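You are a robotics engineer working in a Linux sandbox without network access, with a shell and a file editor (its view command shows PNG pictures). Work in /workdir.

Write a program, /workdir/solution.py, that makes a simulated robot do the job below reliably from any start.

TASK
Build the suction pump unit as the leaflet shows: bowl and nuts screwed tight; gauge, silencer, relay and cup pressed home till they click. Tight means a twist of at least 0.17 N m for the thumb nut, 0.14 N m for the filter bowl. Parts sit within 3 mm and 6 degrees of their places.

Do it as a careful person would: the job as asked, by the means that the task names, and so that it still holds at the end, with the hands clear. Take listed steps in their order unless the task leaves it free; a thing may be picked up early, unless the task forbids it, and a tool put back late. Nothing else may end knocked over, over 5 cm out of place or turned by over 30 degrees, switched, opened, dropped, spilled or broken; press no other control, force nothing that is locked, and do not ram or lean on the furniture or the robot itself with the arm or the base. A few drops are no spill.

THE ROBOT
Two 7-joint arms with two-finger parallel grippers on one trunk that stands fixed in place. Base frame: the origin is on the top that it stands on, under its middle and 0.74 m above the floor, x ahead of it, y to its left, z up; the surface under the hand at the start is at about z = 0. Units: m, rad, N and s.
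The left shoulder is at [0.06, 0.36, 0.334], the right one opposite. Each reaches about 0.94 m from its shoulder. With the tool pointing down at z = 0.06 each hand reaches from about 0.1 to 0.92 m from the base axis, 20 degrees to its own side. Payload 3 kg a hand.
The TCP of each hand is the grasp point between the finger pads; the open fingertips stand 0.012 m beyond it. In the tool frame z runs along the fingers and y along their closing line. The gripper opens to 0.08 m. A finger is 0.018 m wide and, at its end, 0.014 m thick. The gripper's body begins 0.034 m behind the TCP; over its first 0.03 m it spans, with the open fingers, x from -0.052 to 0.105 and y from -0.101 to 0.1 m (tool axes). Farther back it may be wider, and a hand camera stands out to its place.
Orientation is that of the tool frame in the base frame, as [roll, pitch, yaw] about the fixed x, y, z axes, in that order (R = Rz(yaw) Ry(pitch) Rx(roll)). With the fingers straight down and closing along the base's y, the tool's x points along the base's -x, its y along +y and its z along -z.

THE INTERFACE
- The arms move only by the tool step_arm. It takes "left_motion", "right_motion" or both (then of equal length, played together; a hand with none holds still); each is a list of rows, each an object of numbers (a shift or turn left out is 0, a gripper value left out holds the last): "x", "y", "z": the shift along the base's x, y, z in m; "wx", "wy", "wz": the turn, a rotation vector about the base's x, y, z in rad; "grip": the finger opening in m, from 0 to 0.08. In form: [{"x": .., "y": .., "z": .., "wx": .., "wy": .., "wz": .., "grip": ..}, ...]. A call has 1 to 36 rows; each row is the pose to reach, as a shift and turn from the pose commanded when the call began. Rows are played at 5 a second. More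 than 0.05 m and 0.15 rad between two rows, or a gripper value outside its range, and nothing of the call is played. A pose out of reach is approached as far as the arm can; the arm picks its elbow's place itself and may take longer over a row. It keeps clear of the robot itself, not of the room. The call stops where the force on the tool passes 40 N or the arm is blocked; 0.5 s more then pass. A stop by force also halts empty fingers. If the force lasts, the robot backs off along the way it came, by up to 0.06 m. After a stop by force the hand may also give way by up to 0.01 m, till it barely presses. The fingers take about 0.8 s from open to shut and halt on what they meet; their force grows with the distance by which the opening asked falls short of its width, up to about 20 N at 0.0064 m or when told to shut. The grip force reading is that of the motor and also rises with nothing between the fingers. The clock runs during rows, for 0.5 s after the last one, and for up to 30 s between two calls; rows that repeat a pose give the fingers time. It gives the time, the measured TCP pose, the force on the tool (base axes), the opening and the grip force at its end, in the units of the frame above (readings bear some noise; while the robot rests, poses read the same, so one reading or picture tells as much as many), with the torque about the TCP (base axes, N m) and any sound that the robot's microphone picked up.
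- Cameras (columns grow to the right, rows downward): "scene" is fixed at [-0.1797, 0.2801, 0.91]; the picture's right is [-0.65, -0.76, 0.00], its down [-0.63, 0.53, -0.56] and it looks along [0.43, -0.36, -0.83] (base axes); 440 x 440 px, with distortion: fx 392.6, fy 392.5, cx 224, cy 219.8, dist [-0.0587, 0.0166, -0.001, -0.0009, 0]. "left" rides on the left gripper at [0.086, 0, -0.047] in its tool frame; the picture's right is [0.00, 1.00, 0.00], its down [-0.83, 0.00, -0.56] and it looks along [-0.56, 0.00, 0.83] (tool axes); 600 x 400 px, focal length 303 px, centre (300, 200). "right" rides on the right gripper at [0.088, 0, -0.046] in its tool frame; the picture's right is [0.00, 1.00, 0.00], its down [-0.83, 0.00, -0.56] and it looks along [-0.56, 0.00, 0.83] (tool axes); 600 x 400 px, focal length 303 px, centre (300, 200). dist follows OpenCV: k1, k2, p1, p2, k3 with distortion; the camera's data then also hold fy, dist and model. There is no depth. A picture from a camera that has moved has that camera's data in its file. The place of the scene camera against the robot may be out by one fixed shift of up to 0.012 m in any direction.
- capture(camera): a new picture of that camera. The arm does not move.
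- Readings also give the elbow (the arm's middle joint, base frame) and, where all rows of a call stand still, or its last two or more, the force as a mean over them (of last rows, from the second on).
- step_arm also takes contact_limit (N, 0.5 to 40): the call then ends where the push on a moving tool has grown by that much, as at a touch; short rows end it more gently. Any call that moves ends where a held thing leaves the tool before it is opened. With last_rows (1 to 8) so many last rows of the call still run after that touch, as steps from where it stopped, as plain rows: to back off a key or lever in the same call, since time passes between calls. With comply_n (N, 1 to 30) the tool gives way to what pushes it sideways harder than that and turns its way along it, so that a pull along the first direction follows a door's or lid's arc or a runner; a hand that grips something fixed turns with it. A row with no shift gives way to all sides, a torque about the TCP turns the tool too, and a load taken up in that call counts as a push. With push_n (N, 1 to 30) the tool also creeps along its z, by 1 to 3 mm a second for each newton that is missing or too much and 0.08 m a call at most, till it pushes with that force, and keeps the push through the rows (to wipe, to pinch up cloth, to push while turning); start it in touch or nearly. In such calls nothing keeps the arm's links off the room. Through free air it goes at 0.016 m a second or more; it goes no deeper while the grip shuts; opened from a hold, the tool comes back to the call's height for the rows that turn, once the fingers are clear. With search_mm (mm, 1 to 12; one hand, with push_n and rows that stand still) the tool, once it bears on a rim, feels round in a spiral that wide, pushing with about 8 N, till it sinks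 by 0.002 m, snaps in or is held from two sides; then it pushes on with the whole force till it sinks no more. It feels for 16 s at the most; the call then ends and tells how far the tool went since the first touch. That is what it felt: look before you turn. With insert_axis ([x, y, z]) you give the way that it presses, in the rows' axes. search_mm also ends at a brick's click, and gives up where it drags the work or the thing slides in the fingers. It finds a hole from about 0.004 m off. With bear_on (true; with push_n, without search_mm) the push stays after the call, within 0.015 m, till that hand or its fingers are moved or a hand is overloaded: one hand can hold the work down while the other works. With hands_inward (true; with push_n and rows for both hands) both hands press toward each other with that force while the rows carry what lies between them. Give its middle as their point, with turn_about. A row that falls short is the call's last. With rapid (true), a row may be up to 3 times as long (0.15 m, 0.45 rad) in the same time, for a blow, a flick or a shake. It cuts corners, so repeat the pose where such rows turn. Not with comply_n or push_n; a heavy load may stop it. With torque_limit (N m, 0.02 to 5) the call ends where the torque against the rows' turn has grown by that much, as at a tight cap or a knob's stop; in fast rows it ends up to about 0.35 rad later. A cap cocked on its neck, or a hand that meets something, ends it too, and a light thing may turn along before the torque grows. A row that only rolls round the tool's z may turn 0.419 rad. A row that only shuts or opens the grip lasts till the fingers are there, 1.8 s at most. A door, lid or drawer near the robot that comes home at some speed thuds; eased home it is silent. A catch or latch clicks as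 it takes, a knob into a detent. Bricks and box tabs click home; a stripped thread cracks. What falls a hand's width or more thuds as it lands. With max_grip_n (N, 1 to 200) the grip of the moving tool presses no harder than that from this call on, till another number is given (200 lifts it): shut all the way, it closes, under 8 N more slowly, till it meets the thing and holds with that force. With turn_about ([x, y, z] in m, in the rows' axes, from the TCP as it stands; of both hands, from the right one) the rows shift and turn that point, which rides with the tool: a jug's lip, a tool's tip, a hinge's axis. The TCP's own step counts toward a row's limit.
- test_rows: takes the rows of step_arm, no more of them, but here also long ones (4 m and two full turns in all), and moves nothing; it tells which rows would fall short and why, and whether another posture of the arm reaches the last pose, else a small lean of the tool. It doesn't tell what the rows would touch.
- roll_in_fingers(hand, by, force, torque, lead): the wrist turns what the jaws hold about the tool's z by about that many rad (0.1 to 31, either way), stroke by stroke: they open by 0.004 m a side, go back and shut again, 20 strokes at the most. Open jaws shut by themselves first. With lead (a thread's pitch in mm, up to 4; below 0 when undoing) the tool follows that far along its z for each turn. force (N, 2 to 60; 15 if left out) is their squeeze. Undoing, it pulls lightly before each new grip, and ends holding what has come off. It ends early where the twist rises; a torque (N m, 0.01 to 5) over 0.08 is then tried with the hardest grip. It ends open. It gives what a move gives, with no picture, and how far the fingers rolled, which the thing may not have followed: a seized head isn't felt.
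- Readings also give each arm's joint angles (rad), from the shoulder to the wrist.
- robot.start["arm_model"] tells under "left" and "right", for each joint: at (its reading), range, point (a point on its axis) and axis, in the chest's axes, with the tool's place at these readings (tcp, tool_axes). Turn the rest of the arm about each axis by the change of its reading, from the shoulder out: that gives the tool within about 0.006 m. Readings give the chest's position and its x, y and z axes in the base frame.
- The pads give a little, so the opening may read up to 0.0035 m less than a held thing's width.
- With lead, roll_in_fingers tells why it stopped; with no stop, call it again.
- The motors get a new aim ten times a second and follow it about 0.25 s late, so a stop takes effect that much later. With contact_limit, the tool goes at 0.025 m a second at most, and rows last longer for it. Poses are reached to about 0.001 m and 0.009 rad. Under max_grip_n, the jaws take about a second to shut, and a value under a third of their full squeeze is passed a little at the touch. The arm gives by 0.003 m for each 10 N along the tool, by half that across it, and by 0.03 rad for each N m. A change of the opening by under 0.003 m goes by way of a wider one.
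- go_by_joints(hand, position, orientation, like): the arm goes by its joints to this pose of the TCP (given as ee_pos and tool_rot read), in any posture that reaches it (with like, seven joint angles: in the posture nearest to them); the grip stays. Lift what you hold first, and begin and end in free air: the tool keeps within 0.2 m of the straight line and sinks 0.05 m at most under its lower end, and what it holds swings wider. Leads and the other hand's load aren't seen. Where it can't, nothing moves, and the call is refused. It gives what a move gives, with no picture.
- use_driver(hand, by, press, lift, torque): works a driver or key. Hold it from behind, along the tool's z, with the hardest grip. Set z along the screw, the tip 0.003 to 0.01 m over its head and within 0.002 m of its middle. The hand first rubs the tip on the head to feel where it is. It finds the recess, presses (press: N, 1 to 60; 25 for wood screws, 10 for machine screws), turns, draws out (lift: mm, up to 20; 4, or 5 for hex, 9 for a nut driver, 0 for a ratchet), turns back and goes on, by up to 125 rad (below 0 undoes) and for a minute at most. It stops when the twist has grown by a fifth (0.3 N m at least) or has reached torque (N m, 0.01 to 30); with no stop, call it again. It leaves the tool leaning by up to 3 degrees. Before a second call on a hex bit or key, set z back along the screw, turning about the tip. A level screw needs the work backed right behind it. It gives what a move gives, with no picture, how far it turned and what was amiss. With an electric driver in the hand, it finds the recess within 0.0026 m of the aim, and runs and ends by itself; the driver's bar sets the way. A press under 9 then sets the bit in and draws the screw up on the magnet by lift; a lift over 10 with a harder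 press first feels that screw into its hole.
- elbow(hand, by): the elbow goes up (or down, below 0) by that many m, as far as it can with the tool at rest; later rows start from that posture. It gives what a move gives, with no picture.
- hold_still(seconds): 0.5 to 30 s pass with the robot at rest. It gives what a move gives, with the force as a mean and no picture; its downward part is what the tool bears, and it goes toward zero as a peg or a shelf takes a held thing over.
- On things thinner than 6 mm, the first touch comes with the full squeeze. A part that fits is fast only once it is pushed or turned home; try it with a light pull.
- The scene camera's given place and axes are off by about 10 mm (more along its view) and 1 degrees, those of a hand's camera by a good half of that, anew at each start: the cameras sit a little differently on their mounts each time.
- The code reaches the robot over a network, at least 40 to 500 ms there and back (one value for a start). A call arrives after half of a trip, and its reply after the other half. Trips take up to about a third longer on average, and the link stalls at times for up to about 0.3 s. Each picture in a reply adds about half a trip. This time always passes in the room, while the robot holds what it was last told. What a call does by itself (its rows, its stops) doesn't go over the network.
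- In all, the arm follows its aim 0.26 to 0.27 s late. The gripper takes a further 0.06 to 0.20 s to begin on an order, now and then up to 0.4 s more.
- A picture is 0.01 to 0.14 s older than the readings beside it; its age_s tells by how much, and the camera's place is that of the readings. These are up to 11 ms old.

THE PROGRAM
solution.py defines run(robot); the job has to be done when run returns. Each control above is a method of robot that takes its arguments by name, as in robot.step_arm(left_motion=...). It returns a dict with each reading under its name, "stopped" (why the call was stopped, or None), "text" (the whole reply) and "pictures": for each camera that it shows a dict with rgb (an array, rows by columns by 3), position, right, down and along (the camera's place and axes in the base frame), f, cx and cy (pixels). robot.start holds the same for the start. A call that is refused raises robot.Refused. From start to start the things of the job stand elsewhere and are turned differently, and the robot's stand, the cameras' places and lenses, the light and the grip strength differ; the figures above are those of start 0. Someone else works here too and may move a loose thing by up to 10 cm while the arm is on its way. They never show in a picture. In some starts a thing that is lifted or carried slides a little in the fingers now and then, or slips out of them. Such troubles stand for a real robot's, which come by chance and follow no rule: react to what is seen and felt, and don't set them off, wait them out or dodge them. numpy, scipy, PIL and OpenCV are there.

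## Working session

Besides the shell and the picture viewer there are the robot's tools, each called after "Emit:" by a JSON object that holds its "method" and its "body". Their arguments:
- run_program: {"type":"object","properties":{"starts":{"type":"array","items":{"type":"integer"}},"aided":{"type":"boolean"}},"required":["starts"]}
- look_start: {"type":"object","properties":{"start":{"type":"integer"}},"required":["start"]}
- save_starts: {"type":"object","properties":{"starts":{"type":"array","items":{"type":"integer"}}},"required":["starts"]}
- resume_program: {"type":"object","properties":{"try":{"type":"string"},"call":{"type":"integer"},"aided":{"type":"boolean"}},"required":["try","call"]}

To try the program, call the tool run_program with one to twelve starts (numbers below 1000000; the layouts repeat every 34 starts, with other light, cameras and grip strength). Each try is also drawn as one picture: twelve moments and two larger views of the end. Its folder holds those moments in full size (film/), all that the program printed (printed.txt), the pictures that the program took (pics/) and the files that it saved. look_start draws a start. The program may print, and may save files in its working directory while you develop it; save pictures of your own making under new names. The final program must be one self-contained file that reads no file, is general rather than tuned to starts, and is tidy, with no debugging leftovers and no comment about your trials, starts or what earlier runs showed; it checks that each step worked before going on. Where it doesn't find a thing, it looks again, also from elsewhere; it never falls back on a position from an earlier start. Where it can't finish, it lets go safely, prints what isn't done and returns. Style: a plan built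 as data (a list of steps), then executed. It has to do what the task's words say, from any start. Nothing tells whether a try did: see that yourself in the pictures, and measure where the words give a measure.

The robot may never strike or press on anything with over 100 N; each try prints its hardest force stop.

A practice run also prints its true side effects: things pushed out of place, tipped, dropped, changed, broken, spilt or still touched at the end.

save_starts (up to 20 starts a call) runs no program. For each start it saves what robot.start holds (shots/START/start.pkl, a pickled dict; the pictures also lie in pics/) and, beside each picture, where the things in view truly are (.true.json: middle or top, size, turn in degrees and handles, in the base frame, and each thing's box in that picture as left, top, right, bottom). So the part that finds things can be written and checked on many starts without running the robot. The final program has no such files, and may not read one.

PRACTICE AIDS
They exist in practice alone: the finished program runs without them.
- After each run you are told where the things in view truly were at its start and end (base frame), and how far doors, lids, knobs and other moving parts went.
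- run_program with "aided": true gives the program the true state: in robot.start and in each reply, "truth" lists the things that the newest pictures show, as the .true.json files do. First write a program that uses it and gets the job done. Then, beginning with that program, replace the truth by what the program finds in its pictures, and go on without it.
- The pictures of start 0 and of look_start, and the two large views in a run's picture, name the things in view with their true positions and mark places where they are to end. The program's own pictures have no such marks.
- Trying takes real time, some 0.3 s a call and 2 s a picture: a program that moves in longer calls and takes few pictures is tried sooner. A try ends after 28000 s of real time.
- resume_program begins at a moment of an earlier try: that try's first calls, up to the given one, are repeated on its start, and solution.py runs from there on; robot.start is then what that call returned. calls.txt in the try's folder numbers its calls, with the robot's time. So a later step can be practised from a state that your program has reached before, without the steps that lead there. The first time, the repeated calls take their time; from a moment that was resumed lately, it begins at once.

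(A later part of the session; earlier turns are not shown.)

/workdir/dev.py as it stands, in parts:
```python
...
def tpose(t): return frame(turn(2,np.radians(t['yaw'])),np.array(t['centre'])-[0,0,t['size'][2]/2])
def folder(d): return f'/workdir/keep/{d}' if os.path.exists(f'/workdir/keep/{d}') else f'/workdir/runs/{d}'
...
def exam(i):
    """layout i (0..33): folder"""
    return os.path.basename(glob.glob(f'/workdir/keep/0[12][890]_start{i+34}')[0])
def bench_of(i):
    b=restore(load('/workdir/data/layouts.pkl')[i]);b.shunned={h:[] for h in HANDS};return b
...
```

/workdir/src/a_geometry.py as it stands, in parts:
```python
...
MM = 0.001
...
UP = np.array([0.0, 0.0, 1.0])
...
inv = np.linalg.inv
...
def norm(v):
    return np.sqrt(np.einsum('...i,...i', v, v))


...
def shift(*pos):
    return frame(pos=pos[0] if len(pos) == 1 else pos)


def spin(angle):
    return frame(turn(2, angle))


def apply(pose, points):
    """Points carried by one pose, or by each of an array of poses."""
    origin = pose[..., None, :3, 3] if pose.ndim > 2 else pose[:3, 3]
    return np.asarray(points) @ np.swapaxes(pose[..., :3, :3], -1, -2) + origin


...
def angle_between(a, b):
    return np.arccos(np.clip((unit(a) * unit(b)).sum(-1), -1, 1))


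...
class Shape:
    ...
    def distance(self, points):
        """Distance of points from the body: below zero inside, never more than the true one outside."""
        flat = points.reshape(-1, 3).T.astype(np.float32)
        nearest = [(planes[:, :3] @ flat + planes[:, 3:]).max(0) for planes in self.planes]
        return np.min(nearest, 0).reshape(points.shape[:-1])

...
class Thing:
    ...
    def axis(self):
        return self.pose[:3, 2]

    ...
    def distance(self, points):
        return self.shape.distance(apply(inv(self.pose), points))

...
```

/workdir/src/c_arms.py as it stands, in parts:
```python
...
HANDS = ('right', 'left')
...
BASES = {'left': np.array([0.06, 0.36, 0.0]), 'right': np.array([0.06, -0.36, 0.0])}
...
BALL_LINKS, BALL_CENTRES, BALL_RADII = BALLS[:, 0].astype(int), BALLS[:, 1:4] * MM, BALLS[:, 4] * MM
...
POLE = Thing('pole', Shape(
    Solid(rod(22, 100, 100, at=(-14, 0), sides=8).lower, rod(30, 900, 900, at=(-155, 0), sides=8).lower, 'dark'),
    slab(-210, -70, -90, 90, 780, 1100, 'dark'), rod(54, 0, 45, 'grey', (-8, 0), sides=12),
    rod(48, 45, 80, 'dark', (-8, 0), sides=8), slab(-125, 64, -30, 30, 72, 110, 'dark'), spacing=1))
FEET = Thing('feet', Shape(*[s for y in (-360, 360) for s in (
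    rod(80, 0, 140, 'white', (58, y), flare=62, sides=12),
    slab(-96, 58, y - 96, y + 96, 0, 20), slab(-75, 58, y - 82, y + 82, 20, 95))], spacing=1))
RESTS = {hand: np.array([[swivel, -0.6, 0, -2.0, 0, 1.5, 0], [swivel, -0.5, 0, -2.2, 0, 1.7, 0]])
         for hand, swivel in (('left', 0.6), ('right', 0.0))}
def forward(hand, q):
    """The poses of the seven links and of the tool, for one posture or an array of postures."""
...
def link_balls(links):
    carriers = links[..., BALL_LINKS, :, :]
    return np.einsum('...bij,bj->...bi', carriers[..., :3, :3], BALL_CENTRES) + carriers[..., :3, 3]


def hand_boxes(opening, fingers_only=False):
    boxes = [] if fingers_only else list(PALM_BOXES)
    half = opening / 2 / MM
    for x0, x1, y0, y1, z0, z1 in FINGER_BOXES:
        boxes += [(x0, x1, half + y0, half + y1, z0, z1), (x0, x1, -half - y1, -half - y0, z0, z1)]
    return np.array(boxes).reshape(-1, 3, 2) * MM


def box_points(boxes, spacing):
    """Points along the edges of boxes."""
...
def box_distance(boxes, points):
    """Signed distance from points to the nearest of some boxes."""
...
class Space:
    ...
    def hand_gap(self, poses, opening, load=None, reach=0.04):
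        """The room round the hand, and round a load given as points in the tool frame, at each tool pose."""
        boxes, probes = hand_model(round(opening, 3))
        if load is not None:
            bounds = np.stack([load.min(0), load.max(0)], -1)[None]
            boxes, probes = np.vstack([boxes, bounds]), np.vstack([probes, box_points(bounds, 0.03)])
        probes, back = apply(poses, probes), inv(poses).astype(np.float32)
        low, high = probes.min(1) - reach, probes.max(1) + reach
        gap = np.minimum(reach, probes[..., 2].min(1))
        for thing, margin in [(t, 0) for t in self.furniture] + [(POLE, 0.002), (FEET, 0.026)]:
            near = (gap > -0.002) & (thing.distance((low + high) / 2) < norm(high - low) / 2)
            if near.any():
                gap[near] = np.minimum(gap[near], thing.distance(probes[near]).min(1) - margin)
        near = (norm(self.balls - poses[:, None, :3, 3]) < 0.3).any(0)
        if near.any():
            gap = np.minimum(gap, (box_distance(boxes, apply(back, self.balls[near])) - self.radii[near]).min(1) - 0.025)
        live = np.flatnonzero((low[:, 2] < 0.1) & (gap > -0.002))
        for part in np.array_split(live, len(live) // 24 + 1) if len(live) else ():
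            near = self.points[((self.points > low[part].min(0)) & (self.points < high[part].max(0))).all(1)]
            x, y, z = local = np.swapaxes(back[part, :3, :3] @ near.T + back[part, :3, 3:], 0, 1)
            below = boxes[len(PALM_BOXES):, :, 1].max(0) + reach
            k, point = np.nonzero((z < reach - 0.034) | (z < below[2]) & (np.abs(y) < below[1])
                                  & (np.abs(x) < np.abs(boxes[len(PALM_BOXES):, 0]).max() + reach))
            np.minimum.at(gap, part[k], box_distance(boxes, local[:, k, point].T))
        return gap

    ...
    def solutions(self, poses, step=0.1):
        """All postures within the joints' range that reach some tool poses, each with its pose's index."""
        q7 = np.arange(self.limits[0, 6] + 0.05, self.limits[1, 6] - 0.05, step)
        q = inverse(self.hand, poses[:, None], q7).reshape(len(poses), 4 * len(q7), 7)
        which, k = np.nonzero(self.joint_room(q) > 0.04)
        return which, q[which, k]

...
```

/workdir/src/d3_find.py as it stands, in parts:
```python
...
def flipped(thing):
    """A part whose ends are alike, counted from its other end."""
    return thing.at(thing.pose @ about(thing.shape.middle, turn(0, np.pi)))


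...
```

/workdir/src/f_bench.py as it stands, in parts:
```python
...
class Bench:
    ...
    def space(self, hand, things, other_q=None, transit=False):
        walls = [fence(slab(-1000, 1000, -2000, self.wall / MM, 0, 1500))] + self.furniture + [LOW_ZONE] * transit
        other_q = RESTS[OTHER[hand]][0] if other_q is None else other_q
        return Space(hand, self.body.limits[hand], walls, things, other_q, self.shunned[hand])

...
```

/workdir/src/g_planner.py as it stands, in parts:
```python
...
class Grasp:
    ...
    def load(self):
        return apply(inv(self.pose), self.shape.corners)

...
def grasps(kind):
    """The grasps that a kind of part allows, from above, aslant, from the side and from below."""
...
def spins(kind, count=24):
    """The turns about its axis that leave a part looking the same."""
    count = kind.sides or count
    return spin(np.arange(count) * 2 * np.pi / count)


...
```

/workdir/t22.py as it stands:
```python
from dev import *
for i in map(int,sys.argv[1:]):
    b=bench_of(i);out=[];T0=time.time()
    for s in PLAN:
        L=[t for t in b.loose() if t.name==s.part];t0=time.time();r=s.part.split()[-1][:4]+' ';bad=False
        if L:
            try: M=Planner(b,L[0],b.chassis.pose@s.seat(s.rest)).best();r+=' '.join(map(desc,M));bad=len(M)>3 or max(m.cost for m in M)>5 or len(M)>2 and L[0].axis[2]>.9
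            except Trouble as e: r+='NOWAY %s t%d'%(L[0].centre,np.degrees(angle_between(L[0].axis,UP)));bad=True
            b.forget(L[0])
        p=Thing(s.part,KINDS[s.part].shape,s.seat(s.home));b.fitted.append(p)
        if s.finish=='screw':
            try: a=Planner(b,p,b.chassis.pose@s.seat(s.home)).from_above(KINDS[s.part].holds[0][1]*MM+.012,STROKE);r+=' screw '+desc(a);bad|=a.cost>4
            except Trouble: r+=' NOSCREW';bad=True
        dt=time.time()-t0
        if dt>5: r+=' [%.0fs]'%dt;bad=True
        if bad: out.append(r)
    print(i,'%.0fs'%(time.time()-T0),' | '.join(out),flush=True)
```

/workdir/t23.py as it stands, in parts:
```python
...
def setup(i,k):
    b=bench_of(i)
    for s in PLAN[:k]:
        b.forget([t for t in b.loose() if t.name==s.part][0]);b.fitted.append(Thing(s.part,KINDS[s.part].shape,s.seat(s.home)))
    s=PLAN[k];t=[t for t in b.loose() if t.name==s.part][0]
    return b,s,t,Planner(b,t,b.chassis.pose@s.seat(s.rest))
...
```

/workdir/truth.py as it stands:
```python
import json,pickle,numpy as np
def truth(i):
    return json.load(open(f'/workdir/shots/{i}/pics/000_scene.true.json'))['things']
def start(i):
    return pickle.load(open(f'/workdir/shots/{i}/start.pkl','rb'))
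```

```bash
cd /workdir; cp -r src src_old2; python3 - <<'E'
import re
p='src/c_arms.py';s=open(p).read()
s=s.replace('''RESTS = {hand''','''# The robot's controls keep these balls of a hand (x, y, z, radius) off a line through each foot.
GUARDS = np.array([(0, y, -53, 153) for y in (-48, 0, 48)] + [(94, 0, -71, 115), (-55, 0, -56, 106)]) * MM
FOOT_LINES = np.vstack([np.linspace((-0.054, 0, 0.047), (0.005, 0, 0.124), 8) + base for base in BASES.values()])
RESTS = {hand''')
s=s.replace('''        gap = np.minimum(reach, probes[..., 2].min(1))
        for thing, margin in [(t, 0) for t in self.furniture] + [(POLE, 0.002), (FEET, 0.026)]:
            near = (gap > -0.002) & (thing.distance((low + high) / 2) < norm(high - low) / 2)
            if near.any():
                gap[near] = np.minimum(gap[near], thing.distance(probes[near]).min(1) - margin)
''','''        guard = (norm(apply(poses, GUARDS[:, :3])[:, :, None] - FOOT_LINES).min(2) - GUARDS[:, 3]).min(1)
        gap = np.minimum(np.interp(guard, (-0.016, 0.008, 0.02), (-0.004, 0.008, 0.04)), probes[..., 2].min(1)).clip(None, reach)
        for thing in self.furniture + [POLE, FEET]:
            near = (gap > -0.002) & (thing.distance((low + high) / 2) < norm(high - low) / 2)
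            if near.any():
                gap[near] = np.minimum(gap[near], thing.distance(probes[near]).min(1) - 0.002)
''')
open(p,'w').write(s)
E
python3 - <<'E'
from dev import *
L=load('data/layouts.pkl')
for i,s in L.items():
    T={t['name']:t for sh in load(folder(exam(i))+'/shots.pkl') for t in sh['truth']}
    out=[]
    for big,p in s['boards']:
        t=T['large parts board' if big else 'small parts board'];q=tpose(t)
        out.append((big,q))
    s['boards']=out
    print(i,[(T[n]['yaw'],T[n]['centre'][:2]) for n in ('pump chassis','large parts board','small parts board','leaflet')],round(s['wall'],3))
pickle.dump(L,open('data/layouts.pkl','wb'))
E
(python3 t22.py $(seq 0 2 33) > o1.txt 2>&1 &  python3 t22.py $(seq 1 2 33) > o2.txt 2>&1; wait); sort -n o1.txt o2.txt
```

```text
0 [(-86.0, [0.261, -0.126]), (-88.0, [0.3, 0.125]), (-90.0, [0.285, -0.345]), (-88.0, [0.596, -0.185])] -0.539
1 [(8.0, [0.275, -0.19]), (-89.0, [0.355, 0.074]), (-90.0, [0.335, -0.395]), (-84.0, [0.645, -0.212])] -0.589
2 [(-89.0, [0.318, -0.122]), (-90.0, [0.345, 0.13]), (-95.0, [0.351, -0.349]), (-97.0, [0.631, -0.097])] -0.537
3 [(-94.0, [0.314, -0.363]), (-90.0, [0.345, -0.12]), (-90.0, [0.335, -0.595]), (-96.0, [0.64, -0.308])] -0.789
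4 [(-97.0, [0.309, -0.115]), (-90.0, [0.345, 0.13]), (-90.0, [0.335, -0.345]), (-90.0, [0.618, -0.214])] -0.539
5 [(-91.0, [0.243, -0.174]), (-90.0, [0.345, 0.08]), (-90.0, [0.335, -0.395]), (-84.0, [0.643, -0.07])] -0.587
6 [(-90.0, [0.31, -0.17]), (-90.0, [0.362, 0.075]), (-97.0, [0.243, -0.402]), (-88.0, [0.631, -0.134])] -0.589
7 [(-95.0, [0.301, -0.262]), (-90.0, [0.345, -0.02]), (-90.0, [0.335, -0.495]), (-88.0, [0.628, -0.339])] -0.687
8 [(-93.0, [0.302, -0.265]), (-85.0, [0.258, -0.007]), (-90.0, [0.335, -0.495]), (-94.0, [0.644, -0.242])] -0.689
9 [(-87.0, [0.306, -0.165]), (-90.0, [0.345, 0.08]), (-90.0, [0.29, -0.397]), (-93.0, [0.631, -0.263])] -0.588
10 [(-90.0, [0.31, -0.17]), (-90.0, [0.345, 0.08]), (-91.0, [0.292, -0.405]), (-91.0, [0.635, -0.231])] -0.587
11 [(175.0, [0.299, -0.18]), (-90.0, [0.345, 0.08]), (-84.0, [0.358, -0.376]), (-92.0, [0.643, -0.142])] -0.589
12 [(-91.0, [0.263, -0.229]), (-90.0, [0.295, 0.03]), (-90.0, [0.285, -0.445]), (-91.0, [0.605, -0.236])] -0.639
13 [(-90.0, [0.31, -0.17]), (-90.0, [0.345, 0.08]), (-91.0, [0.264, -0.402]), (-90.0, [0.634, -0.116])] -0.59
14 [(-90.0, [0.31, -0.27]), (-90.0, [0.345, -0.019]), (-90.0, [0.335, -0.495]), (-88.0, [0.651, -0.303])] -0.69
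15 [(-90.0, [0.31, -0.57]), (-90.0, [0.345, -0.32]), (-90.0, [0.335, -0.795]), (-89.0, [0.621, -0.694])] -0.991
16 [(-86.0, [0.299, -0.171]), (-91.0, [0.338, 0.084]), (-90.0, [0.335, -0.395]), (-84.0, [0.624, -0.099])] -0.589
17 [(-90.0, [0.31, -0.17]), (-90.0, [0.345, 0.08]), (-90.0, [0.335, -0.395]), (-92.0, [0.618, -0.206])] -0.588
18 [(-86.0, [0.276, -0.177]), (-90.0, [0.345, 0.08]), (-90.0, [0.335, -0.395]), (-88.0, [0.646, -0.21])] -0.589
19 [(-90.0, [0.26, -0.22]), (-90.0, [0.295, 0.03]), (-113.0, [0.31, -0.485]), (-89.0, [0.605, -0.171])] -0.639
20 [(-92.0, [0.276, -0.122]), (-90.0, [0.295, 0.13]), (-90.0, [0.285, -0.345]), (-94.0, [0.597, -0.041])] -0.54
21 [(-90.0, [0.31, -0.47]), (-90.0, [0.345, -0.22]), (-83.0, [0.204, -0.697]), (-91.0, [0.634, -0.379])] -0.89
22 [(-93.0, [0.272, -0.227]), (-90.0, [0.345, 0.03]), (-90.0, [0.335, -0.445]), (-94.0, [0.626, -0.299])] -0.64
23 [(-90.0, [0.31, -0.37]), (-90.0, [0.345, -0.12]), (-90.0, [0.335, -0.595]), (-91.0, [0.651, -0.395])] -0.788
24 [(-88.0, [0.336, -0.172]), (-90.0, [0.345, 0.08]), (-90.0, [0.335, -0.395]), (-86.0, [0.642, -0.228])] -0.587
25 [(-88.0, [0.322, -0.482]), (-91.0, [0.341, -0.232]), (-90.0, [0.335, -0.695]), (-92.0, [0.62, -0.438])] -0.891
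26 [(166.0, [0.262, -0.337]), (-90.0, [0.345, -0.12]), (-90.0, [0.335, -0.595]), (-91.0, [0.626, -0.335])] -0.791
27 [(-95.0, [0.303, -0.167]), (-90.0, [0.345, 0.08]), (-90.0, [0.335, -0.395]), (-87.0, [0.635, -0.173])] -0.587
28 [(-90.0, [0.307, -0.259]), (-90.0, [0.345, -0.02]), (-83.0, [0.229, -0.536]), (-93.0, [0.635, -0.389])] -0.688
29 [(-85.0, [0.325, -0.161]), (-90.0, [0.316, 0.105]), (-91.0, [0.382, -0.384]), (-90.0, [0.627, -0.089])] -0.59
30 [(-150.0, [0.252, -0.169]), (-88.0, [0.349, 0.083]), (-91.0, [0.356, -0.387]), (-89.0, [0.65, -0.196])] -0.588
31 [(-90.0, [0.31, -0.17]), (-90.0, [0.345, 0.08]), (-90.0, [0.336, -0.395]), (-92.0, [0.63, -0.082])] -0.577
32 [(-90.0, [0.31, -0.17]), (-88.0, [0.349, 0.088]), (-91.0, [0.368, -0.391]), (-89.0, [0.641, -0.128])] -0.59
33 [(-94.0, [0.341, -0.177]), (-90.0, [0.345, 0.08]), (-90.0, [0.335, -0.395]), (-91.0, [0.643, -0.2])] -0.59
0 15s pad NOWAY [0.021 0.151 0.006] t0 | sile NOWAY [ 0.167 -0.449  0.007] t89
1 13s coil NOWAY [ 0.14  -0.435  0.015] t0 | sile NOWAY [ 0.426 -0.54   0.009] t89
2 9s 
3 20s pad L15/15 t15(1.4) pass>135/6(0.4) pass>0/16(0.6) L0/16 t0(0.7) | nut L15/17 t15(0.8) L15/17 t15(0.8) NOSCREW
4 14s sile L90/14 t1(0.6) pass>15/43(0.5) R15/43 t15(0.7) [7s]
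5 16s nut L15/17 t15(1.0) L15/17 t15(0.8) NOSCREW
6 16s coil NOWAY [ 0.099 -0.482  0.013] t89 | sile NOWAY [ 0.174 -0.268  0.022] t0 [5s]
7 23s nut L15/17 t15(1.0) L15/17 t15(0.8) NOSCREW | rela NOWAY [ 0.181 -0.241  0.016] t0
8 19s pad NOWAY [0.107 0.078 0.011] t10 | coil R105/18 t15(2.2) pass>0/29(0.6) L0/29 t0(0.5) [5s] | nut L0/17 t0(1.0) L0/17 t0(0.5) NOSCREW | bowl R30/35 t30(2.3) R30/35 t30(3.0) screw L0/35 t0(0.1) [5s]
9 14s sile NOWAY [ 0.168 -0.441  0.022] t0
10 15s coil NOWAY [ 0.184 -0.398  0.023] t0 | sile NOWAY [ 0.271 -0.363  0.016] t90
11 21s pad NOWAY [0.077 0.149 0.006] t0 | nut NOWAY [ 0.105 -0.015  0.007] t0 screw L0/17 t0(3.4) | coil NOWAY [ 0.164 -0.427  0.016] t0 | elem NOWAY [ 0.183 -0.357  0.015] t0 | sile L90/14 t1(0.5) pass>15/43(0.4) R15/43 t15(3.4) [6s]
12 18s pad L30/15 t18(1.0) pass>180/8(0.6) pass>0/16(0.9) L0/16 t0(0.7) | elem R45/20 t45(2.9) R45/20 t45(3.7) [5s] | nut L0/17 t0(0.3) L0/17 t0(0.8) NOSCREW | bowl L0/35 t0(0.3) L0/35 t0(0.5) NOSCREW
13 11s pad R15/15 t15(2.4) pass>180/8(0.7) pass>0/16(0.9) R0/16 t0(0.8)
14 23s coil R30/20 t30(5.1) R30/20 t30(2.6) | cup NOWAY [ 0.495 -0.523  0.011] t84 | rela NOWAY [ 0.189 -0.297  0.016] t0
15 10s pad NOWAY [ 0.228 -0.293  0.014] t0 | nut R15/17 t15(1.6) R15/17 t15(1.1) screw R0/17 t0(5.4)
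16 13s elem NOWAY [ 0.188 -0.51   0.015] t0
17 8s cup NOWAY [ 0.175 -0.523  0.014] t0
18 14s 
19 15s pad L0/16 t0(5.7) L0/16 t0(0.7) | nut L0/14 t1(0.6) L0/14 t0(0.8) NOSCREW | sile R75/16 t16(3.2) pass>15/43(0.7) L15/43 t15(0.7) [5s]
20 15s sile NOWAY [ 0.162 -0.45   0.008] t88
21 19s pad NOWAY [ 0.097 -0.197  0.006] t0 | nut NOWAY [ 0.432 -0.327  0.011] t54 screw R0/17 t0(5.4) | nut NOWAY [ 0.194 -0.415  0.008] t2 screw R0/17 t0(3.0) | bowl R30/35 t30(1.0) R30/35 t30(1.8) screw R0/23 t0(6.7) | sile R90/36 t0(0.9) pass>180/7(0.2) pass>0/34(1.5) R0/34 t0(1.4) [6s] | cup NOWAY [ 0.189 -0.478  0.015] t0
22 16s nut L0/17 t0(0.2) L0/17 t0(0.7) NOSCREW | sile NOWAY [ 0.177 -0.418  0.022] t0
23 14s nut L15/17 t15(0.8) L15/17 t15(0.9) NOSCREW | gaug NOWAY [ 0.197 -0.404  0.02 ] t0
24 19s pad R30/12 t13(1.0) pass>180/8(0.5) pass>0/16(0.9) R0/16 t0(0.7) | elem NOWAY [ 0.2   -0.402  0.009] t89 | sile NOWAY [ 0.159 -0.411  0.022] t0 | cup NOWAY [ 0.154 -0.487  0.014] t0
25 13s pad NOWAY [ 0.09  -0.145  0.006] t0 | nut R15/17 t15(3.7) R15/17 t15(0.9) screw R0/17 t0(4.6) | nut NOWAY [ 0.075 -0.231  0.006] t0 screw R0/17 t0(2.5) | bowl R15/35 t15(0.3) R15/35 t15(2.5) screw R0/23 t0(6.8) | sile NOWAY [ 0.4   -0.768  0.016] t89
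26 13s nut L15/17 t15(1.2) L15/17 t15(0.8) screw R0/17 t0(5.7) | nut L0/17 t0(0.2) L0/17 t0(0.6) NOSCREW | elem NOWAY [ 0.058 -0.493  0.015] t0 | nut L15/17 t15(0.9) L15/17 t15(0.8) NOSCREW | sile R45/41 t45(2.1) R45/41 t45(5.8) | rela NOWAY [ 0.461 -0.312  0.016] t0
27 10s 
28 21s coil NOWAY [ 0.166 -0.295  0.016] t0
29 15s nut NOWAY [0.14  0.253 0.007] t0 screw L0/17 t0(3.4)
30 17s cup NOWAY [ 0.366 -0.553  0.014] t0
31 12s cup NOWAY [ 0.314 -0.529  0.014] t0
32 12s 
33 13s pad NOWAY [ 0.114 -0.057  0.006] t0
```

```bash
cd /workdir; cat src/x_exp5.py; cat t47.py; ls runs/021* keep | head -60; tail -n 30 t46.py
```

```text
def run(robot):
    import pickle, time
    b=Body(robot);OUT=[];T0=time.time()
    bench=Bench(b,[]);bench.wall=-.53
    rng=np.random.default_rng(int(robot.start['pictures']['scene']['rgb'].sum())%100000)
    for h in ('left','right'): bench.park(h)
    for n in range(400):
        if time.time()-T0>200: break
        hand,centre,span,ob=[('right',BASES['right'],(-1.7,1.9),FEET),('right',BASES['right'],(-1.7,1.9),FEET),('left',BASES['right'],(0,1.7),FEET),('left',np.zeros(3),(-.5,1.6),POLE)][n%4]
        phi=rng.uniform(*span);d=np.array([np.cos(phi),np.sin(phi),0]);lean=rng.choice([0,.3,.6,.9]);yaw=rng.choice([rng.uniform(-np.pi,np.pi),phi,phi+np.pi])
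        rot=rotmat(lean*np.cross(d,UP))@turn(2,yaw)@DOWN
        if rot[:,2]@d>0.01: rot=rotmat(-lean*np.cross(d,UP))@turn(2,yaw)@DOWN
        o=float(rng.choice([.002,.03,.06]));z=rng.uniform(.014,.05)
        pts=box_points(hand_boxes(o),.01)
        rs=np.arange(.35,.05,-.002);Ps=frame(rot,centre+np.outer(rs,d)+z*UP)
        gaps=ob.distance(apply(Ps,pts)).min(1);k=np.flatnonzero(gaps<.05)
        if not len(k) or k[0]+34>len(Ps): continue
        Ps=Ps[k[0]:k[0]+34];S=b.pose(hand);line=[shift(.08*d+.1*UP)@Ps[0]]+list(Ps)
        rows=[dict(zip(('x','y','z','wx','wy','wz'),np.r_[P[:3,3]-S[:3,3],rotvec(P[:3,:3]@S[:3,:3].T)].tolist()),grip=o) for P in line]
        try: t=robot.test_rows(**{hand+'_motion':rows})
        except robot.Refused as e: t=dict(text='REFUSED '+str(e))
        OUT.append(dict(hand=hand,centre=centre,ob=ob.name,phi=phi,lean=lean,yaw=yaw,o=o,line=np.array(line),q=b.joints(hand),test={k:v for k,v in t.items() if k not in('pictures','truth')}))
    pickle.dump(OUT,open('out.pkl','wb'));print(len(OUT))
from dev import *
ims=[]
for i in map(int,sys.argv[1:]):
    b=bench_of(i);V=callviews(exam(i),b);B=[t for t in b.boards if t.shape is SMALL_BOARD][0]
    v=max(V.values(),key=lambda v:v.shows(B.cloud()[::20],b.screens).mean()-norm(v.eye-B.centre))
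    ims.append(cv2.resize(draw(v,[B],S=2,crop=(B.centre,300)),(500,500)))
cv2.imwrite('pics/a.png',np.vstack([np.hstack(ims[:3]),np.hstack(ims[3:])]))
keep:
017_start13
017_start15
017_start2
017_start20
017_start23
017_start9
018_start34
018_start35
018_start36
018_start37
018_start38
018_start39
018_start40
018_start41
018_start42
018_start43
018_start44
018_start45
019_start46
019_start47
019_start48
019_start49
019_start50
019_start51
019_start52
019_start53
019_start54
019_start55
019_start56
020_start57
020_start58
020_start59
020_start60
020_start61
020_start62
020_start63
020_start64
020_start65
020_start66
020_start67
021_start15
021_start21

runs/021_start15:
calls.txt
film
film.png
out.pkl
pics
printed.txt
solution.py

runs/021_start21:
calls.txt
film
film.png
out.pkl
pics
printed.txt
    w=np.c_[d2,p[:,2]-h];return norm(np.maximum(w,0))+np.minimum(w.max(1),0)
def res(x): return np.array([min(sd(p,x).min()-m for p,m in zip(P,[25,*x[6:]])) for P in PT])
r=least_squares(res,[-40,115,85,140,50,5,25,20,20],loss='soft_l1',f_scale=1.5);print(r.x);e=res(r.x);print(np.percentile(e,[0,5,25,50,75,95,100]))
for (P,o,s),v,pt in zip(D,e,PT):
    if abs(v)>4: print(o['hand'],'%.1f l%.1f %.1f'%(o['phi'],o['lean'],v),[round(sd(p,r.x).min()) for p in pt])
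PS=np.array([P for P,o,s in D]);PS[:,:3,3]*=1e3
tt=np.linspace(-1,1,21)
def seg(p,a,b):
    t=np.clip(((p-a)@(b-a))/((b-a)@(b-a)+1e-9),0,1);return norm(p-a-t[...,None]*(b-a))
def parts(x):
    x1,z1,x2,z2,dr,L,zc,rh,xc,zc2,rc,xb,zb,rb,x3,z3=x
    pts=np.vstack([np.c_[0*tt,L*tt,zc+0*tt],[xc,0,zc2],[xb,0,zb]]);rad=np.r_[np.full(21,rh),rc,rb]
    W=apply(PS,pts)
    d=np.minimum(seg(W,np.array([x1,0,z1]),np.array([x2,0,z2])),seg(W,np.array([x3,0,z3]),np.array([0,0,300]))+dr)-rad
    return d
def res2(x): return parts(x).min(1)
rng=np.random.default_rng(0);best=[]
x0=np.array([-60,50,-10,60,20,60,-60,140,90,-54,130,-35,-60,120,0,120.])
for k in range(1):
    r=least_squares(lambda x:np.r_[res2(x),(x-x0)*.01],x0+rng.normal(0,15,16),loss='soft_l1',f_scale=1.)
    best.append((r.cost,r.x))
best.sort(key=first)
for c,x in best[:3]: print(round(c,1),x.round(),np.percentile(res2(x),[0,5,25,50,75,95,100]).round(1))
def parts(x):
    x1,z1,x2,z2,L,zc,rh,xc,zc2,rc,xb,zb,rb=x
    pts=np.vstack([np.c_[0*tt,L*tt,zc+0*tt][::10],[xc,0,zc2],[xb,0,zb]]);rad=np.r_[np.full(3,rh),rc,rb]
    return seg(apply(PS,pts),np.array([x1,0,z1]),np.array([x2,0,z2]))-rad
x0=np.array([-57,50,5,121,47,-54,153,95,-70,113,-50,-55,110.])
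r=least_squares(lambda x:np.r_[res2(x),(x-x0)*.03],x0,loss='soft_l1',f_scale=2.)
print(r.x.round(),np.percentile(res2(r.x),[0,5,25,50,75,95,100]).round(1))
```

```bash
cd /workdir; head -n 22 t46.py; python3 - <<'E'
from dev import *
from collections import Counter
O=[o for d in ('021_start15','021_start21') for o in load(f'runs/{d}/out.pkl')]
print(len(O))
c=Counter(re.sub(r'[-\d.]+','#',o['test']['text'])[:260] for o in O)
for k,v in c.most_common(8): print(v,repr(k))
E
```

```text
from dev import *
from scipy.optimize import least_squares
O=load('keep/021_start15/out.pkl')+load('keep/021_start21/out.pkl');D=[]
for o in O:
    t=o['test']['text'];m=re.search(r'short: row ([\d, ]+) \((.*)',t)
    if o['ob']!='feet' or not m: continue
    rows=[int(x) for x in m[1].split(',')]
    if 35 not in rows: continue
    k=35
    while k-1 in rows: k-=1
    if k<5 or k!=rows[0] or 'meet' not in m[2]: continue
    s=float(re.search(r'short by ([\d.]+) m',m[2])[1]);P=o['line'][k-1];d=unit((P[:3,3]-o['centre'])*[1,1,0])
    D.append((shift(s*d-o['centre'])@P,o,s))
print(len(D),Counter(d[2] for d in D))
B=hand_boxes(.03);G=[box_points(b,.005) for b in (B[:2],B[2:3],B[3:4],B[4:5])]
PT=[[apply(P,g)*1e3 for g in G] for P,o,s in D]
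def sd(p,x):
    x0,a,b,h,r,tp=x[:6]
    q=np.c_[np.abs(p[:,0]-x0)-a+r,np.abs(p[:,1])-b+r]
    d2=norm(np.maximum(q,0))+np.minimum(q.max(1),0)-r+tp*p[:,2]/100
    w=np.c_[d2,p[:,2]-h];return norm(np.maximum(w,0))+np.minimum(w.max(1),0)
def res(x): return np.array([min(sd(p,x).min()-m for p,m in zip(P,[25,*x[6:]])) for P in PT])
256
28 "left hand would fall short: row #, #, #, #, #, #, #, #, #, #, #, #, #, #, #, #, #, #, #, #, #, #, #, #, #, #, #, #, #, #, #, #, #, #, # (row #: the arm would meet the robot's body; short by # m and # rad; another posture of the arm reaches the last pose)"
26 "right hand would fall short: row #, #, #, #, #, #, #, #, #, #, #, #, #, #, #, #, #, #, #, #, #, #, #, #, #, #, #, #, #, #, #, #, #, #, # (row #: the arm would meet the robot's body; short by # m and # rad; no clear posture reaches the last pose from here)"
25 'every row is in reach'
19 "left hand would fall short: row #, #, #, #, #, #, #, #, #, #, #, #, #, #, #, #, #, #, #, #, #, #, #, #, #, #, #, #, #, #, #, #, #, #, # (row #: the arm would meet the robot's body; short by # m and # rad; no clear posture reaches the last pose from here)"
17 'right hand would fall short: row #, #, #, #, #, #, #, #, #, #, #, #, #, #, #, #, #, #, #, #, #, #, #, #, #, #, #, #, #, #, #, #, #, #, # (row #: joint #, # at its end (# is at the shoulder); short by # m and # rad; no clear posture reaches the last pose from h'
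7 'left hand would fall short: row #, #, #, #, #, #, #, #, #, #, #, #, #, #, #, #, #, #, #, #, #, #, #, #, #, #, #, #, #, #, #, #, #, #, # (row #: joint #, # at its end (# is at the shoulder); short by # m and # rad; no clear posture reaches the last pose from he'
6 "right hand would fall short: row #, #, #, #, #, #, #, #, #, #, #, #, #, #, #, #, #, #, #, #, # (row #: the arm would meet the robot's body; short by # m and # rad; no clear posture reaches the last pose from here)"
5 "left hand would fall short: row #, #, #, #, #, #, #, #, #, #, #, #, #, #, #, #, #, #, #, #, #, #, #, #, # (row #: the arm would meet the robot's body; short by # m and # rad; no clear posture reaches the last pose from here)"
```

```bash
cd /workdir; python3 - <<'E' 2>&1 | tail -70
exec(open('t46.py').read().split("B=hand_boxes")[0])
pts=box_points(hand_boxes(.03),.01)
rows=[]
for P,o,s in D:
    Q=shift(o['centre'])@P
    guard=(norm(apply(Q,GUARDS[:,:3])[:,None]-FOOT_LINES).min(1)-GUARDS[:,3])
    rel=(o['yaw']-o['phi']+np.pi)%(2*np.pi)-np.pi
    rows.append((round(o['phi'],1),o['hand'][0],o['lean'],round(rel,1),round(norm(P[:2,3])*1e3),round(P[2,3]*1e3),'phys',round(FEET.distance(apply(Q,pts)).min()*1e3),'e',round(guard.min()*1e3),int(guard.argmin())))
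for r in sorted(rows)[::2]: print(*r)
E
```

```text
87 Counter({0.004: 37, 0.005: 29, 0.003: 20, 0.006: 1})
-1.7 r 0.6 0.3 142 24 phys 7 e -4 3
-1.6 r 0.9 -2.3 125 33 phys 15 e -3 0
-1.6 r 0.9 0.0 111 38 phys 10 e -2 3
-1.5 r 0.3 0.0 173 21 phys -1 e -11 3
-1.3 r 0.0 0.0 202 23 phys 15 e -4 3
-1.2 r 0.6 0.0 144 49 phys 14 e -4 3
-1.0 r 0.9 -3.1 100 31 phys 13 e -2 1
-0.8 r 0.0 0.1 206 33 phys 31 e -4 3
-0.8 r 0.9 -3.1 92 19 phys 3 e -5 1
-0.6 r 0.6 0.0 150 49 phys 20 e -1 3
-0.5 r 0.9 0.0 119 25 phys 18 e -2 3
-0.3 r 0.3 -0.2 184 34 phys 28 e -3 3
-0.3 r 0.9 -3.1 109 36 phys 21 e 3 1
-0.2 r 0.0 0.0 210 27 phys 34 e -1 3
-0.2 r 0.9 -3.1 97 22 phys 9 e -2 1
-0.2 r 0.9 0.0 115 48 phys 18 e 0 3
-0.1 r 0.9 -3.1 111 46 phys 26 e 1 1
0.0 l 0.0 0.0 211 36 phys 34 e -2 3
-0.0 r 0.0 0.0 211 31 phys 34 e -1 3
0.1 l 0.0 0.0 212 26 phys 34 e 1 3
0.1 l 0.3 0.2 186 16 phys 26 e 0 3
0.1 r 0.9 0.0 112 49 phys 15 e -2 3
0.2 l 0.9 0.0 124 22 phys 24 e 2 3
0.3 r 0.6 2.8 123 37 phys 31 e -7 2
0.4 l 0.3 0.0 188 19 phys 29 e 0 3
0.5 l 0.6 -1.5 164 37 phys 36 e -2 0
0.5 r 0.9 0.3 123 29 phys 27 e 8 3
0.7 l 0.0 -3.1 157 28 phys 37 e 0 4
0.7 l 0.3 -3.1 142 19 phys 36 e 2 4
0.7 l 0.3 0.0 189 34 phys 32 e 2 3
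0.7 r 0.9 0.0 127 24 phys 27 e 7 3
0.8 l 0.9 -3.1 102 24 phys 14 e 2 1
0.9 l 0.0 -3.1 157 47 phys 38 e -5 4
0.9 l 0.3 -3.1 141 25 phys 36 e 0 4
0.9 r 0.3 0.0 189 39 phys 31 e 3 3
1.0 l 0.3 0.0 189 47 phys 32 e 4 3
1.0 l 0.6 -3.1 123 33 phys 35 e 1 4
1.0 l 0.9 -2.0 146 22 phys 34 e 10 0
1.0 r 0.6 -1.0 153 25 phys 32 e -2 0
1.0 r 0.9 0.0 126 44 phys 27 e 11 3
1.1 l 0.3 0.0 189 22 phys 28 e 3 3
1.2 l 0.6 0.0 156 32 phys 22 e 4 3
1.3 l 0.0 -3.1 161 33 phys 26 e 3 4
1.6 r 0.0 0.0 212 43 phys 23 e 3 3
```

```bash
cd /workdir; (python3 t23.py 0:0 0:9 1:5 1:9 6:5 6:9 7:12 8:0 9:9 10:5 10:9 11:0 11:3 11:5 11:6 14:11 14:12 15:0 16:6 > o1.txt 2>&1 & python3 t23.py 17:11 20:9 21:0 21:3 21:4 21:11 22:9 23:10 24:6 24:9 24:11 25:0 25:3 25:4 25:9 26:6 26:12 28:5 29:3 30:11 31:11 33:0 > o2.txt 2>&1; wait); cat o1.txt o2.txt
```

```text
0:0 pad [0.021 0.151 0.006] pick 0 0 seat 1 1 free 9 3.5 wall 690 [('pump', 30), ('pole', 76), ('feet', 86)]
0:9 silencer [ 0.167 -0.449  0.007] pick 0 0 seat 42 50 free 0 -2.4 wall 90 [('board', 13), ('feet', 55), ('cup', 107)]
1:5 coil [ 0.14  -0.435  0.015] pick 0 0 seat 43 43 free 0 -2.3 wall 154 [('feet', 19), ('bowl', 50), ('board', 66)]
1:9 silencer [ 0.426 -0.54   0.009] pick 0 0 seat 50 50 free 0 -0.2 wall 49 [('gauge', 18), ('cup', 31), ('board', 49)]
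6:5 coil [ 0.099 -0.482  0.013] pick 0 0 seat 31 38 free 0 -4.0 wall 107 [('board', 10), ('feet', 24), ('bowl', 99)]
6:9 silencer [ 0.174 -0.268  0.022] pick 0 0 seat 45 50 free 0 0.7 wall 321 [('cup', 26), ('board', 42), ('bowl', 43)]
7:12 relay [ 0.181 -0.241  0.016] pick 0 0 seat 18 6 free 0 -0.3 wall 446 [('cup', 30), ('chassis', 33), ('gauge', 35)]
8:0 pad [0.107 0.078 0.011] pick 1 0 seat 0 1 free 1 1.9 wall 767 [('board', 0), ('pump', 14), ('nut', 43)]
9:9 silencer [ 0.168 -0.441  0.022] pick 0 0 seat 45 50 free 76 4.1 wall 147 [('board', 4), ('cup', 45), ('feet', 52)]
10:5 coil [ 0.184 -0.398  0.023] pick 0 0 seat 37 43 free 10 4.0 wall 189 [('board', 0), ('gauge', 34), ('feet', 41)]
10:9 silencer [ 0.271 -0.363  0.016] pick 0 0 seat 44 50 free 0 -0.2 wall 224 [('board', 1), ('gauge', 55), ('chassis', 65)]
11:0 pad [0.077 0.149 0.006] pick 3 0 seat 0 1 free 11 3.5 wall 738 [('pole', 87), ('feet', 90), ('board', 118)]
11:3 nut [ 0.105 -0.015  0.007] pick 0 0 seat 21 21 free 2 1.9 wall 574 [('pole', 49), ('chassis', 76), ('board', 104)]
11:5 coil [ 0.164 -0.427  0.016] pick 0 0 seat 43 43 free 22 3.4 wall 162 [('feet', 31), ('element', 49), ('board', 70)]
11:6 element [ 0.183 -0.357  0.015] pick 0 0 seat 36 43 free 12 2.2 wall 232 [('feet', 35), ('board', 48), ('silencer', 62)]
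14:11 cup [ 0.495 -0.523  0.011] pick 0 0 seat 21 21 free 0 -1.5 wall 167 [('board', 31), ('stand', 33), ('chassis', 119)]
14:12 relay [ 0.189 -0.297  0.016] pick 0 0 seat 18 4 free 0 -1.1 wall 393 [('chassis', 29), ('bowl', 38), ('cup', 40)]
15:0 pad [ 0.228 -0.293  0.014] pick 0 3 seat 1 0 free 8 3.5 wall 698 [('board', 0), ('nut', 35), ('pump', 71)]
16:6 element [ 0.188 -0.51   0.015] pick 0 0 seat 36 43 free 138 4.1 wall 79 [('board', 31), ('gauge', 73), ('feet', 111)]
17:11 cup [ 0.175 -0.523  0.014] pick 0 0 seat 21 21 free 37 4.7 wall 65 [('board', 41), ('feet', 103), ('bowl', 195)]
20:9 silencer [ 0.162 -0.45   0.008] pick 0 0 seat 43 50 free 0 -2.0 wall 90 [('gauge', 9), ('board', 16), ('feet', 38)]
21:0 pad [ 0.097 -0.197  0.006] pick 0 0 seat 0 0 free 0 -1.7 wall 693 [('feet', 43), ('pump', 46), ('board', 97)]
21:3 nut [ 0.291 -0.248  0.014] pick 4 6 seat 21 21 free 124 4.0 wall 642 [('board', 0), ('chassis', 91), ('plate', 99)]
21:4 nut [ 0.432 -0.327  0.011] pick 0 0 seat 21 6 free 0 -0.2 wall 563 [('board', 0), ('chassis', 34), ('gauge', 44)]
21:11 cup [ 0.189 -0.478  0.015] pick 0 0 seat 17 21 free 21 4.4 wall 412 [('chassis', 32), ('bowl', 40), ('gauge', 44)]
22:9 silencer [ 0.177 -0.418  0.022] pick 0 0 seat 45 50 free 6 2.6 wall 222 [('gauge', 32), ('board', 35), ('feet', 47)]
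23:10 gauge [ 0.197 -0.404  0.02 ] pick 0 0 seat 9 20 free 0 -2.1 wall 384 [('chassis', 18), ('bowl', 29), ('element', 42)]
24:6 element [ 0.2   -0.402  0.009] pick 0 0 seat 43 43 free 1 2.1 wall 185 [('board', 4), ('silencer', 12), ('cup', 31)]
24:9 silencer [ 0.159 -0.411  0.022] pick 0 0 seat 50 50 free 0 -1.7 wall 176 [('cup', 23), ('feet', 27), ('board', 53)]
24:11 cup [ 0.154 -0.487  0.014] pick 0 0 seat 21 21 free 18 4.4 wall 100 [('board', 52), ('feet', 70), ('chassis', 176)]
25:0 pad [ 0.09  -0.145  0.006] pick 0 3 seat 0 0 free 12 3.5 wall 746 [('nut', 55), ('pole', 92), ('feet', 97)]
25:3 nut [ 0.467 -0.105  0.006] pick 5 5 seat 21 21 free 21 3.9 wall 786 [('board', 18), ('panel', 18), ('stand', 64)]
25:4 nut [ 0.246 -0.278  0.014] pick 4 6 seat 21 0 free 126 3.9 wall 613 [('board', 0), ('chassis', 75), ('plate', 84)]
25:9 silencer [ 0.4   -0.768  0.016] pick 4 0 seat 50 0 free 4 2.9 wall 123 [('board', 0), ('stand', 73), ('chassis', 160)]
26:6 element [ 0.058 -0.493  0.015] pick 0 0 seat 32 43 free 50 4.1 wall 298 [('feet', 28), ('bowl', 99), ('gauge', 104)]
26:12 relay [ 0.461 -0.312  0.016] pick 16 10 seat 0 0 free 22 3.8 wall 479 [('cup', 23), ('stand', 35), ('chassis', 51)]
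28:5 coil [ 0.166 -0.295  0.016] pick 0 0 seat 37 37 free 3 2.3 wall 393 [('feet', 31), ('chassis', 52), ('nut', 115)]
29:3 nut [0.14  0.253 0.007] pick 0 0 seat 21 21 free 3 2.6 wall 843 [('board', 42), ('feet', 45), ('pole', 211)]
30:11 cup [ 0.366 -0.553  0.014] pick 0 0 seat 21 21 free 0 -0.8 wall 35 [('board', 77), ('stand', 151), ('silencer', 237)]
31:11 cup [ 0.314 -0.529  0.014] pick 0 0 seat 21 21 free 6 4.7 wall 48 [('board', 45), ('bowl', 192), ('stand', 192)]
33:0 pad [ 0.114 -0.057  0.006] pick 0 0 seat 1 1 free 1 3.5 wall 533 [('cup', 33), ('coil', 37), ('pole', 53)]
```

```bash
cd /workdir; cat > t50.py <<'E'
from t23 import *
def comps(sp,q):
    links=forward(sp.hand,q);balls=link_balls(links)
    free,far,near,inner=BALL_LINKS>=2,BALL_LINKS>=4,BALL_LINKS<=1,BALL_LINKS<=3
    g=dict(table=balls[:,free,2]-BALL_RADII[free],things=sp.tree.query(balls[:,far],distance_upper_bound=.1)[0]-BALL_RADII[far]-.003,
      pole=POLE.distance(balls[:,free])-BALL_RADII[free],feet=FEET.distance(balls[:,far])-BALL_RADII[far]-.035,
      other=(norm(balls[:,:,None]-sp.balls)-sp.radii).min(2)-BALL_RADII-.01,
      self=(norm(balls[:,far,None]-balls[:,None,near])-BALL_RADII[near]).min(2)-BALL_RADII[far]-.005,
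      hand=box_distance(hand_boxes(.08),apply(inv(links[:,7]),balls[:,inner]))-BALL_RADII[inner]-.015,
      furn=np.hstack([t.distance(balls[:,free])-BALL_RADII[free] for t in sp.furniture]))
    return {k:v.min(1) for k,v in g.items()}
def poses(P,g,maxlean=1.45):
    ps=[P.part.pose]
    if P.kind.flips and abs(P.part.axis[2])<.5: ps.append(flipped(P.part).pose)
    if not P.kind.sides: ps=[p@spin(np.arctan2(p[2,1],p[2,0])) for p in ps]
    T=np.vstack([p@spins(P.kind)@g.pose for p in ps]);lean=angle_between(T[:,:3,2],-UP);skew=np.abs(T[:,2,1])
    return T[(lean<maxlean)&(skew<.75)]
if __name__=='__main__':
  for a in sys.argv[1:]:
    i,k=map(int,a.split(':'));b,s,t,P=setup(i,k);G=grasps(P.kind);out=[]
    for h in HANDS:
        sp=P.space(h,'lying');F=[]
        for g in G:
            T=poses(P,g)
            if len(T): F.append(T[sp.hand_gap(T,g.span-.001,reach=.008)>.0008])
        F=np.vstack(F)
        if not len(F): out.append(h[0]+' nofree');continue
        w,q=sp.solutions(F)
        if not len(q): out.append(f'{h[0]} free{len(F)} noIK');continue
        C=comps(sp,q);m=np.min(list(C.values()),0);j=m.argmax();ok=np.unique(w[m>.012])
        out.append(f'{h[0]} free{len(F)} ik{len(set(w))} ok{len(ok)}'+(' lean%.0f'%np.degrees(angle_between(F[ok,:3,2],-UP).min()) if len(ok) else ' best '+' '.join(f'{n}{v[j]*1e3:.0f}' for n,v in C.items() if v[j]<.012)))
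    print(a,s.part.split()[-1],(t.centre*1e3).round(),'t%.0f'%np.degrees(angle_between(t.axis,UP)),' | '.join(out),flush=True)
E
(python3 t50.py 0:0 0:9 1:5 1:9 6:5 6:9 7:12 8:0 9:9 10:5 10:9 11:0 11:3 11:5 11:6 14:11 14:12 15:0 16:6 > o1.txt 2>&1 & python3 t50.py 17:11 20:9 21:0 21:4 21:11 22:9 23:10 24:6 24:9 24:11 25:0 26:6 28:5 29:3 30:11 31:11 33:0 > o2.txt 2>&1; wait); cat o1.txt o2.txt; python3 -c "
from dev import *
b=bench_of(0);print(b.body.limits)"
```

```text
0:0 pad [ 21. 151.   6.] t0 r free9 ik9 ok0 best feet12 | l free9 ik9 ok4 lean0
0:9 silencer [ 167. -449.    7.] t89 r nofree | l nofree
1:5 coil [ 140. -435.   15.] t0 r free12 ik12 ok0 best furn11 | l free12 noIK
1:9 silencer [ 426. -540.    9.] t90 r nofree | l nofree
6:5 coil [  99. -482.   13.] t90 r nofree | l nofree
6:9 silencer [ 174. -268.   22.] t0 r nofree | l nofree
7:12 relay [ 181. -241.   16.] t0 r nofree | l nofree
8:0 pad [107.  78.  11.] t11 r free1 ik1 ok1 lean9 | l free1 ik1 ok1 lean9
9:9 silencer [ 168. -441.   22.] t0 r free109 ik105 ok28 lean15 | l free109 noIK
10:5 coil [ 184. -398.   23.] t0 r free10 ik10 ok5 lean30 | l free6 noIK
10:9 silencer [ 271. -363.   16.] t90 r nofree | l nofree
11:0 pad [ 77. 149.   6.] t0 r free11 ik11 ok6 lean0 | l free11 ik11 ok7 lean0
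11:3 nut [105. -15.   7.] t0 r free2 ik2 ok1 lean30 | l free2 ik2 ok1 lean30
11:5 coil [ 164. -427.   16.] t0 r free41 ik41 ok7 lean60 | l free30 noIK
11:6 element [ 183. -357.   15.] t0 r free14 ik14 ok3 lean45 | l free7 ik1 ok1 lean45
14:11 cup [ 495. -523.   11.] t84 r nofree | l nofree
14:12 relay [ 189. -297.   16.] t0 r nofree | l nofree
15:0 pad [ 228. -293.   14.] t0 r free8 ik8 ok8 lean0 | l free8 ik8 ok8 lean0
16:6 element [ 188. -510.   15.] t0 r free148 ik119 ok25 lean0 | l free148 ik34 ok0 best feet-17 other4
17:11 cup [ 175. -523.   14.] t0 r free43 ik36 ok4 lean0 | l free43 ik11 ok0 best things1 feet-29 other-2
20:9 silencer [ 162. -450.    8.] t88 r nofree | l nofree
21:0 pad [  97. -197.    6.] t0 r nofree | l nofree
21:4 nut [ 432. -327.   11.] t55 r nofree | l nofree
21:11 cup [ 189. -478.   15.] t1 r free21 ik6 ok6 lean1 | l free21 ik7 ok0 best feet-34 other-66
22:9 silencer [ 177. -418.   22.] t0 r free12 ik11 ok1 lean45 | l free12 noIK
23:10 gauge [ 197. -404.   20.] t0 r nofree | l nofree
24:6 element [ 200. -402.    9.] t90 r free1 ik1 ok1 lean15 | l free1 ik1 ok1 lean15
24:9 silencer [ 159. -411.   22.] t0 r free24 ik24 ok9 lean60 | l free24 ik1 ok0 best things-15
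24:11 cup [ 154. -487.   14.] t0 r free18 ik15 ok0 best furn-2 | l free18 noIK
25:0 pad [  90. -145.    6.] t0 r free12 ik12 ok8 lean0 | l free12 ik12 ok6 lean0
26:6 element [  58. -493.   15.] t0 r free69 ik69 ok69 lean30 | l free69 noIK
28:5 coil [ 166. -295.   16.] t0 r free4 ik4 ok1 lean60 | l free1 ik1 ok1 lean60
29:3 nut [140. 253.   7.] t0 r free3 ik3 ok2 lean15 | l free3 ik3 ok2 lean15
30:11 cup [ 366. -553.   14.] t0 r free8 ik8 ok8 lean60 | l free8 noIK
31:11 cup [ 314. -529.   14.] t0 r free6 ik6 ok6 lean15 | l free6 noIK
33:0 pad [114. -57.   6.] t0 r free1 ik1 ok0 best pole2 | l free1 ik1 ok0 best pole2
{'right': array([[-2.862, -1.728, -2.862, -3.037, -2.862,  0.017, -3.648],
       [ 2.862,  1.728,  2.862, -0.105,  2.862,  3.718,  2.077]]), 'left': array([[-2.862, -1.728, -2.862, -3.037, -2.862,  0.017, -2.077],
       [ 2.862,  1.728,  2.862, -0.105,  2.862,  3.718,  3.648]])}
```

```bash
cd /workdir; ls keep/019_start52 | head; grep -n -B6 -A6 'STOP' keep/019_start52/log.txt | cut -c1-260 | head -50; grep -c . keep/019_start52/calls.txt; n=$(grep STOP keep/019_start52/log.txt | head -1 | awk '{print $1}'); sed -n "$((n-4)),$((n+2))p" keep/019_start52/calls.txt | cut -c1-420
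```

```text
calls.txt
film
film.png
log.txt
pics
printed.txt
shots.pkl
solution.py
states.pkl
207-160  280  47    study vacuum gauge = (0.06955, <vacuum gauge [197 -391 22] t92 y176 err[0.1 -0.1 0.5]>)
208-160  280  48   = ()
209-162  285  48   look [ 0.43  -0.544  0.02 ] 0.28 0.1 = view#162
210-165  290  48   look [0.48  0.206 0.02 ] 0.28 0.1 = view#165
211-174  309  49   look [-0.02  -0.494  0.02 ] 0.28 0.1 = view#174
212-174  309  50   examine <vacuum gauge [198 -392 22] t74 y-14 err[1.2 -0.6 1.2] T92>
213:177  314  50       . r go_by_joints > [123.8 -498.8 620.0] F [1. 3. 0.] o80.1 g0 STOP stopped (right hand): the force on the tool passed its limit at 40 N (the readings are from after the stop); t ['stopped (right hand): the force on the tool passed its li
214-177  314  50    !! travel right ([-1.406 -0.938  1.336 -2.821  0.903  1.693  1.602], [-0.465 -0.086  0.088 -2.856  0.028  2.154 -2.398], [-0.755 -0.618  0.597 -2.985  0.491  1.913  1.002], [-1.511 -1.401  1.441 -2.779  1.11   1.318  1.402]) stopped (right 
215-178  316  50       . r rows2 [0.4 25.2 0.0] lim8 > [123.8 -473.8 619.5] F [ 0.  0. -0.] o80.1 g0   
216-186  332  50    look [ 0.198 -0.392  0.022] 0.16 0.58 None = view#186
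217-191  343  50    look [ 0.198 -0.392  0.022] 0.16 0.58 None = view#191
218-191  343  51    study vacuum gauge = (0.1893, <vacuum gauge [197 -391 21] t91 y-124 err[0.3 -0.1 0.1]>)
219-191  343  51   = ()
319
173 309.3 s go_by_joints
174 309.4 s capture
175 311.0 s go_by_joints
176 312.8 s go_by_joints
177 314.3 s go_by_joints
178 315.9 s step_arm
179 317.8 s go_by_joints
```

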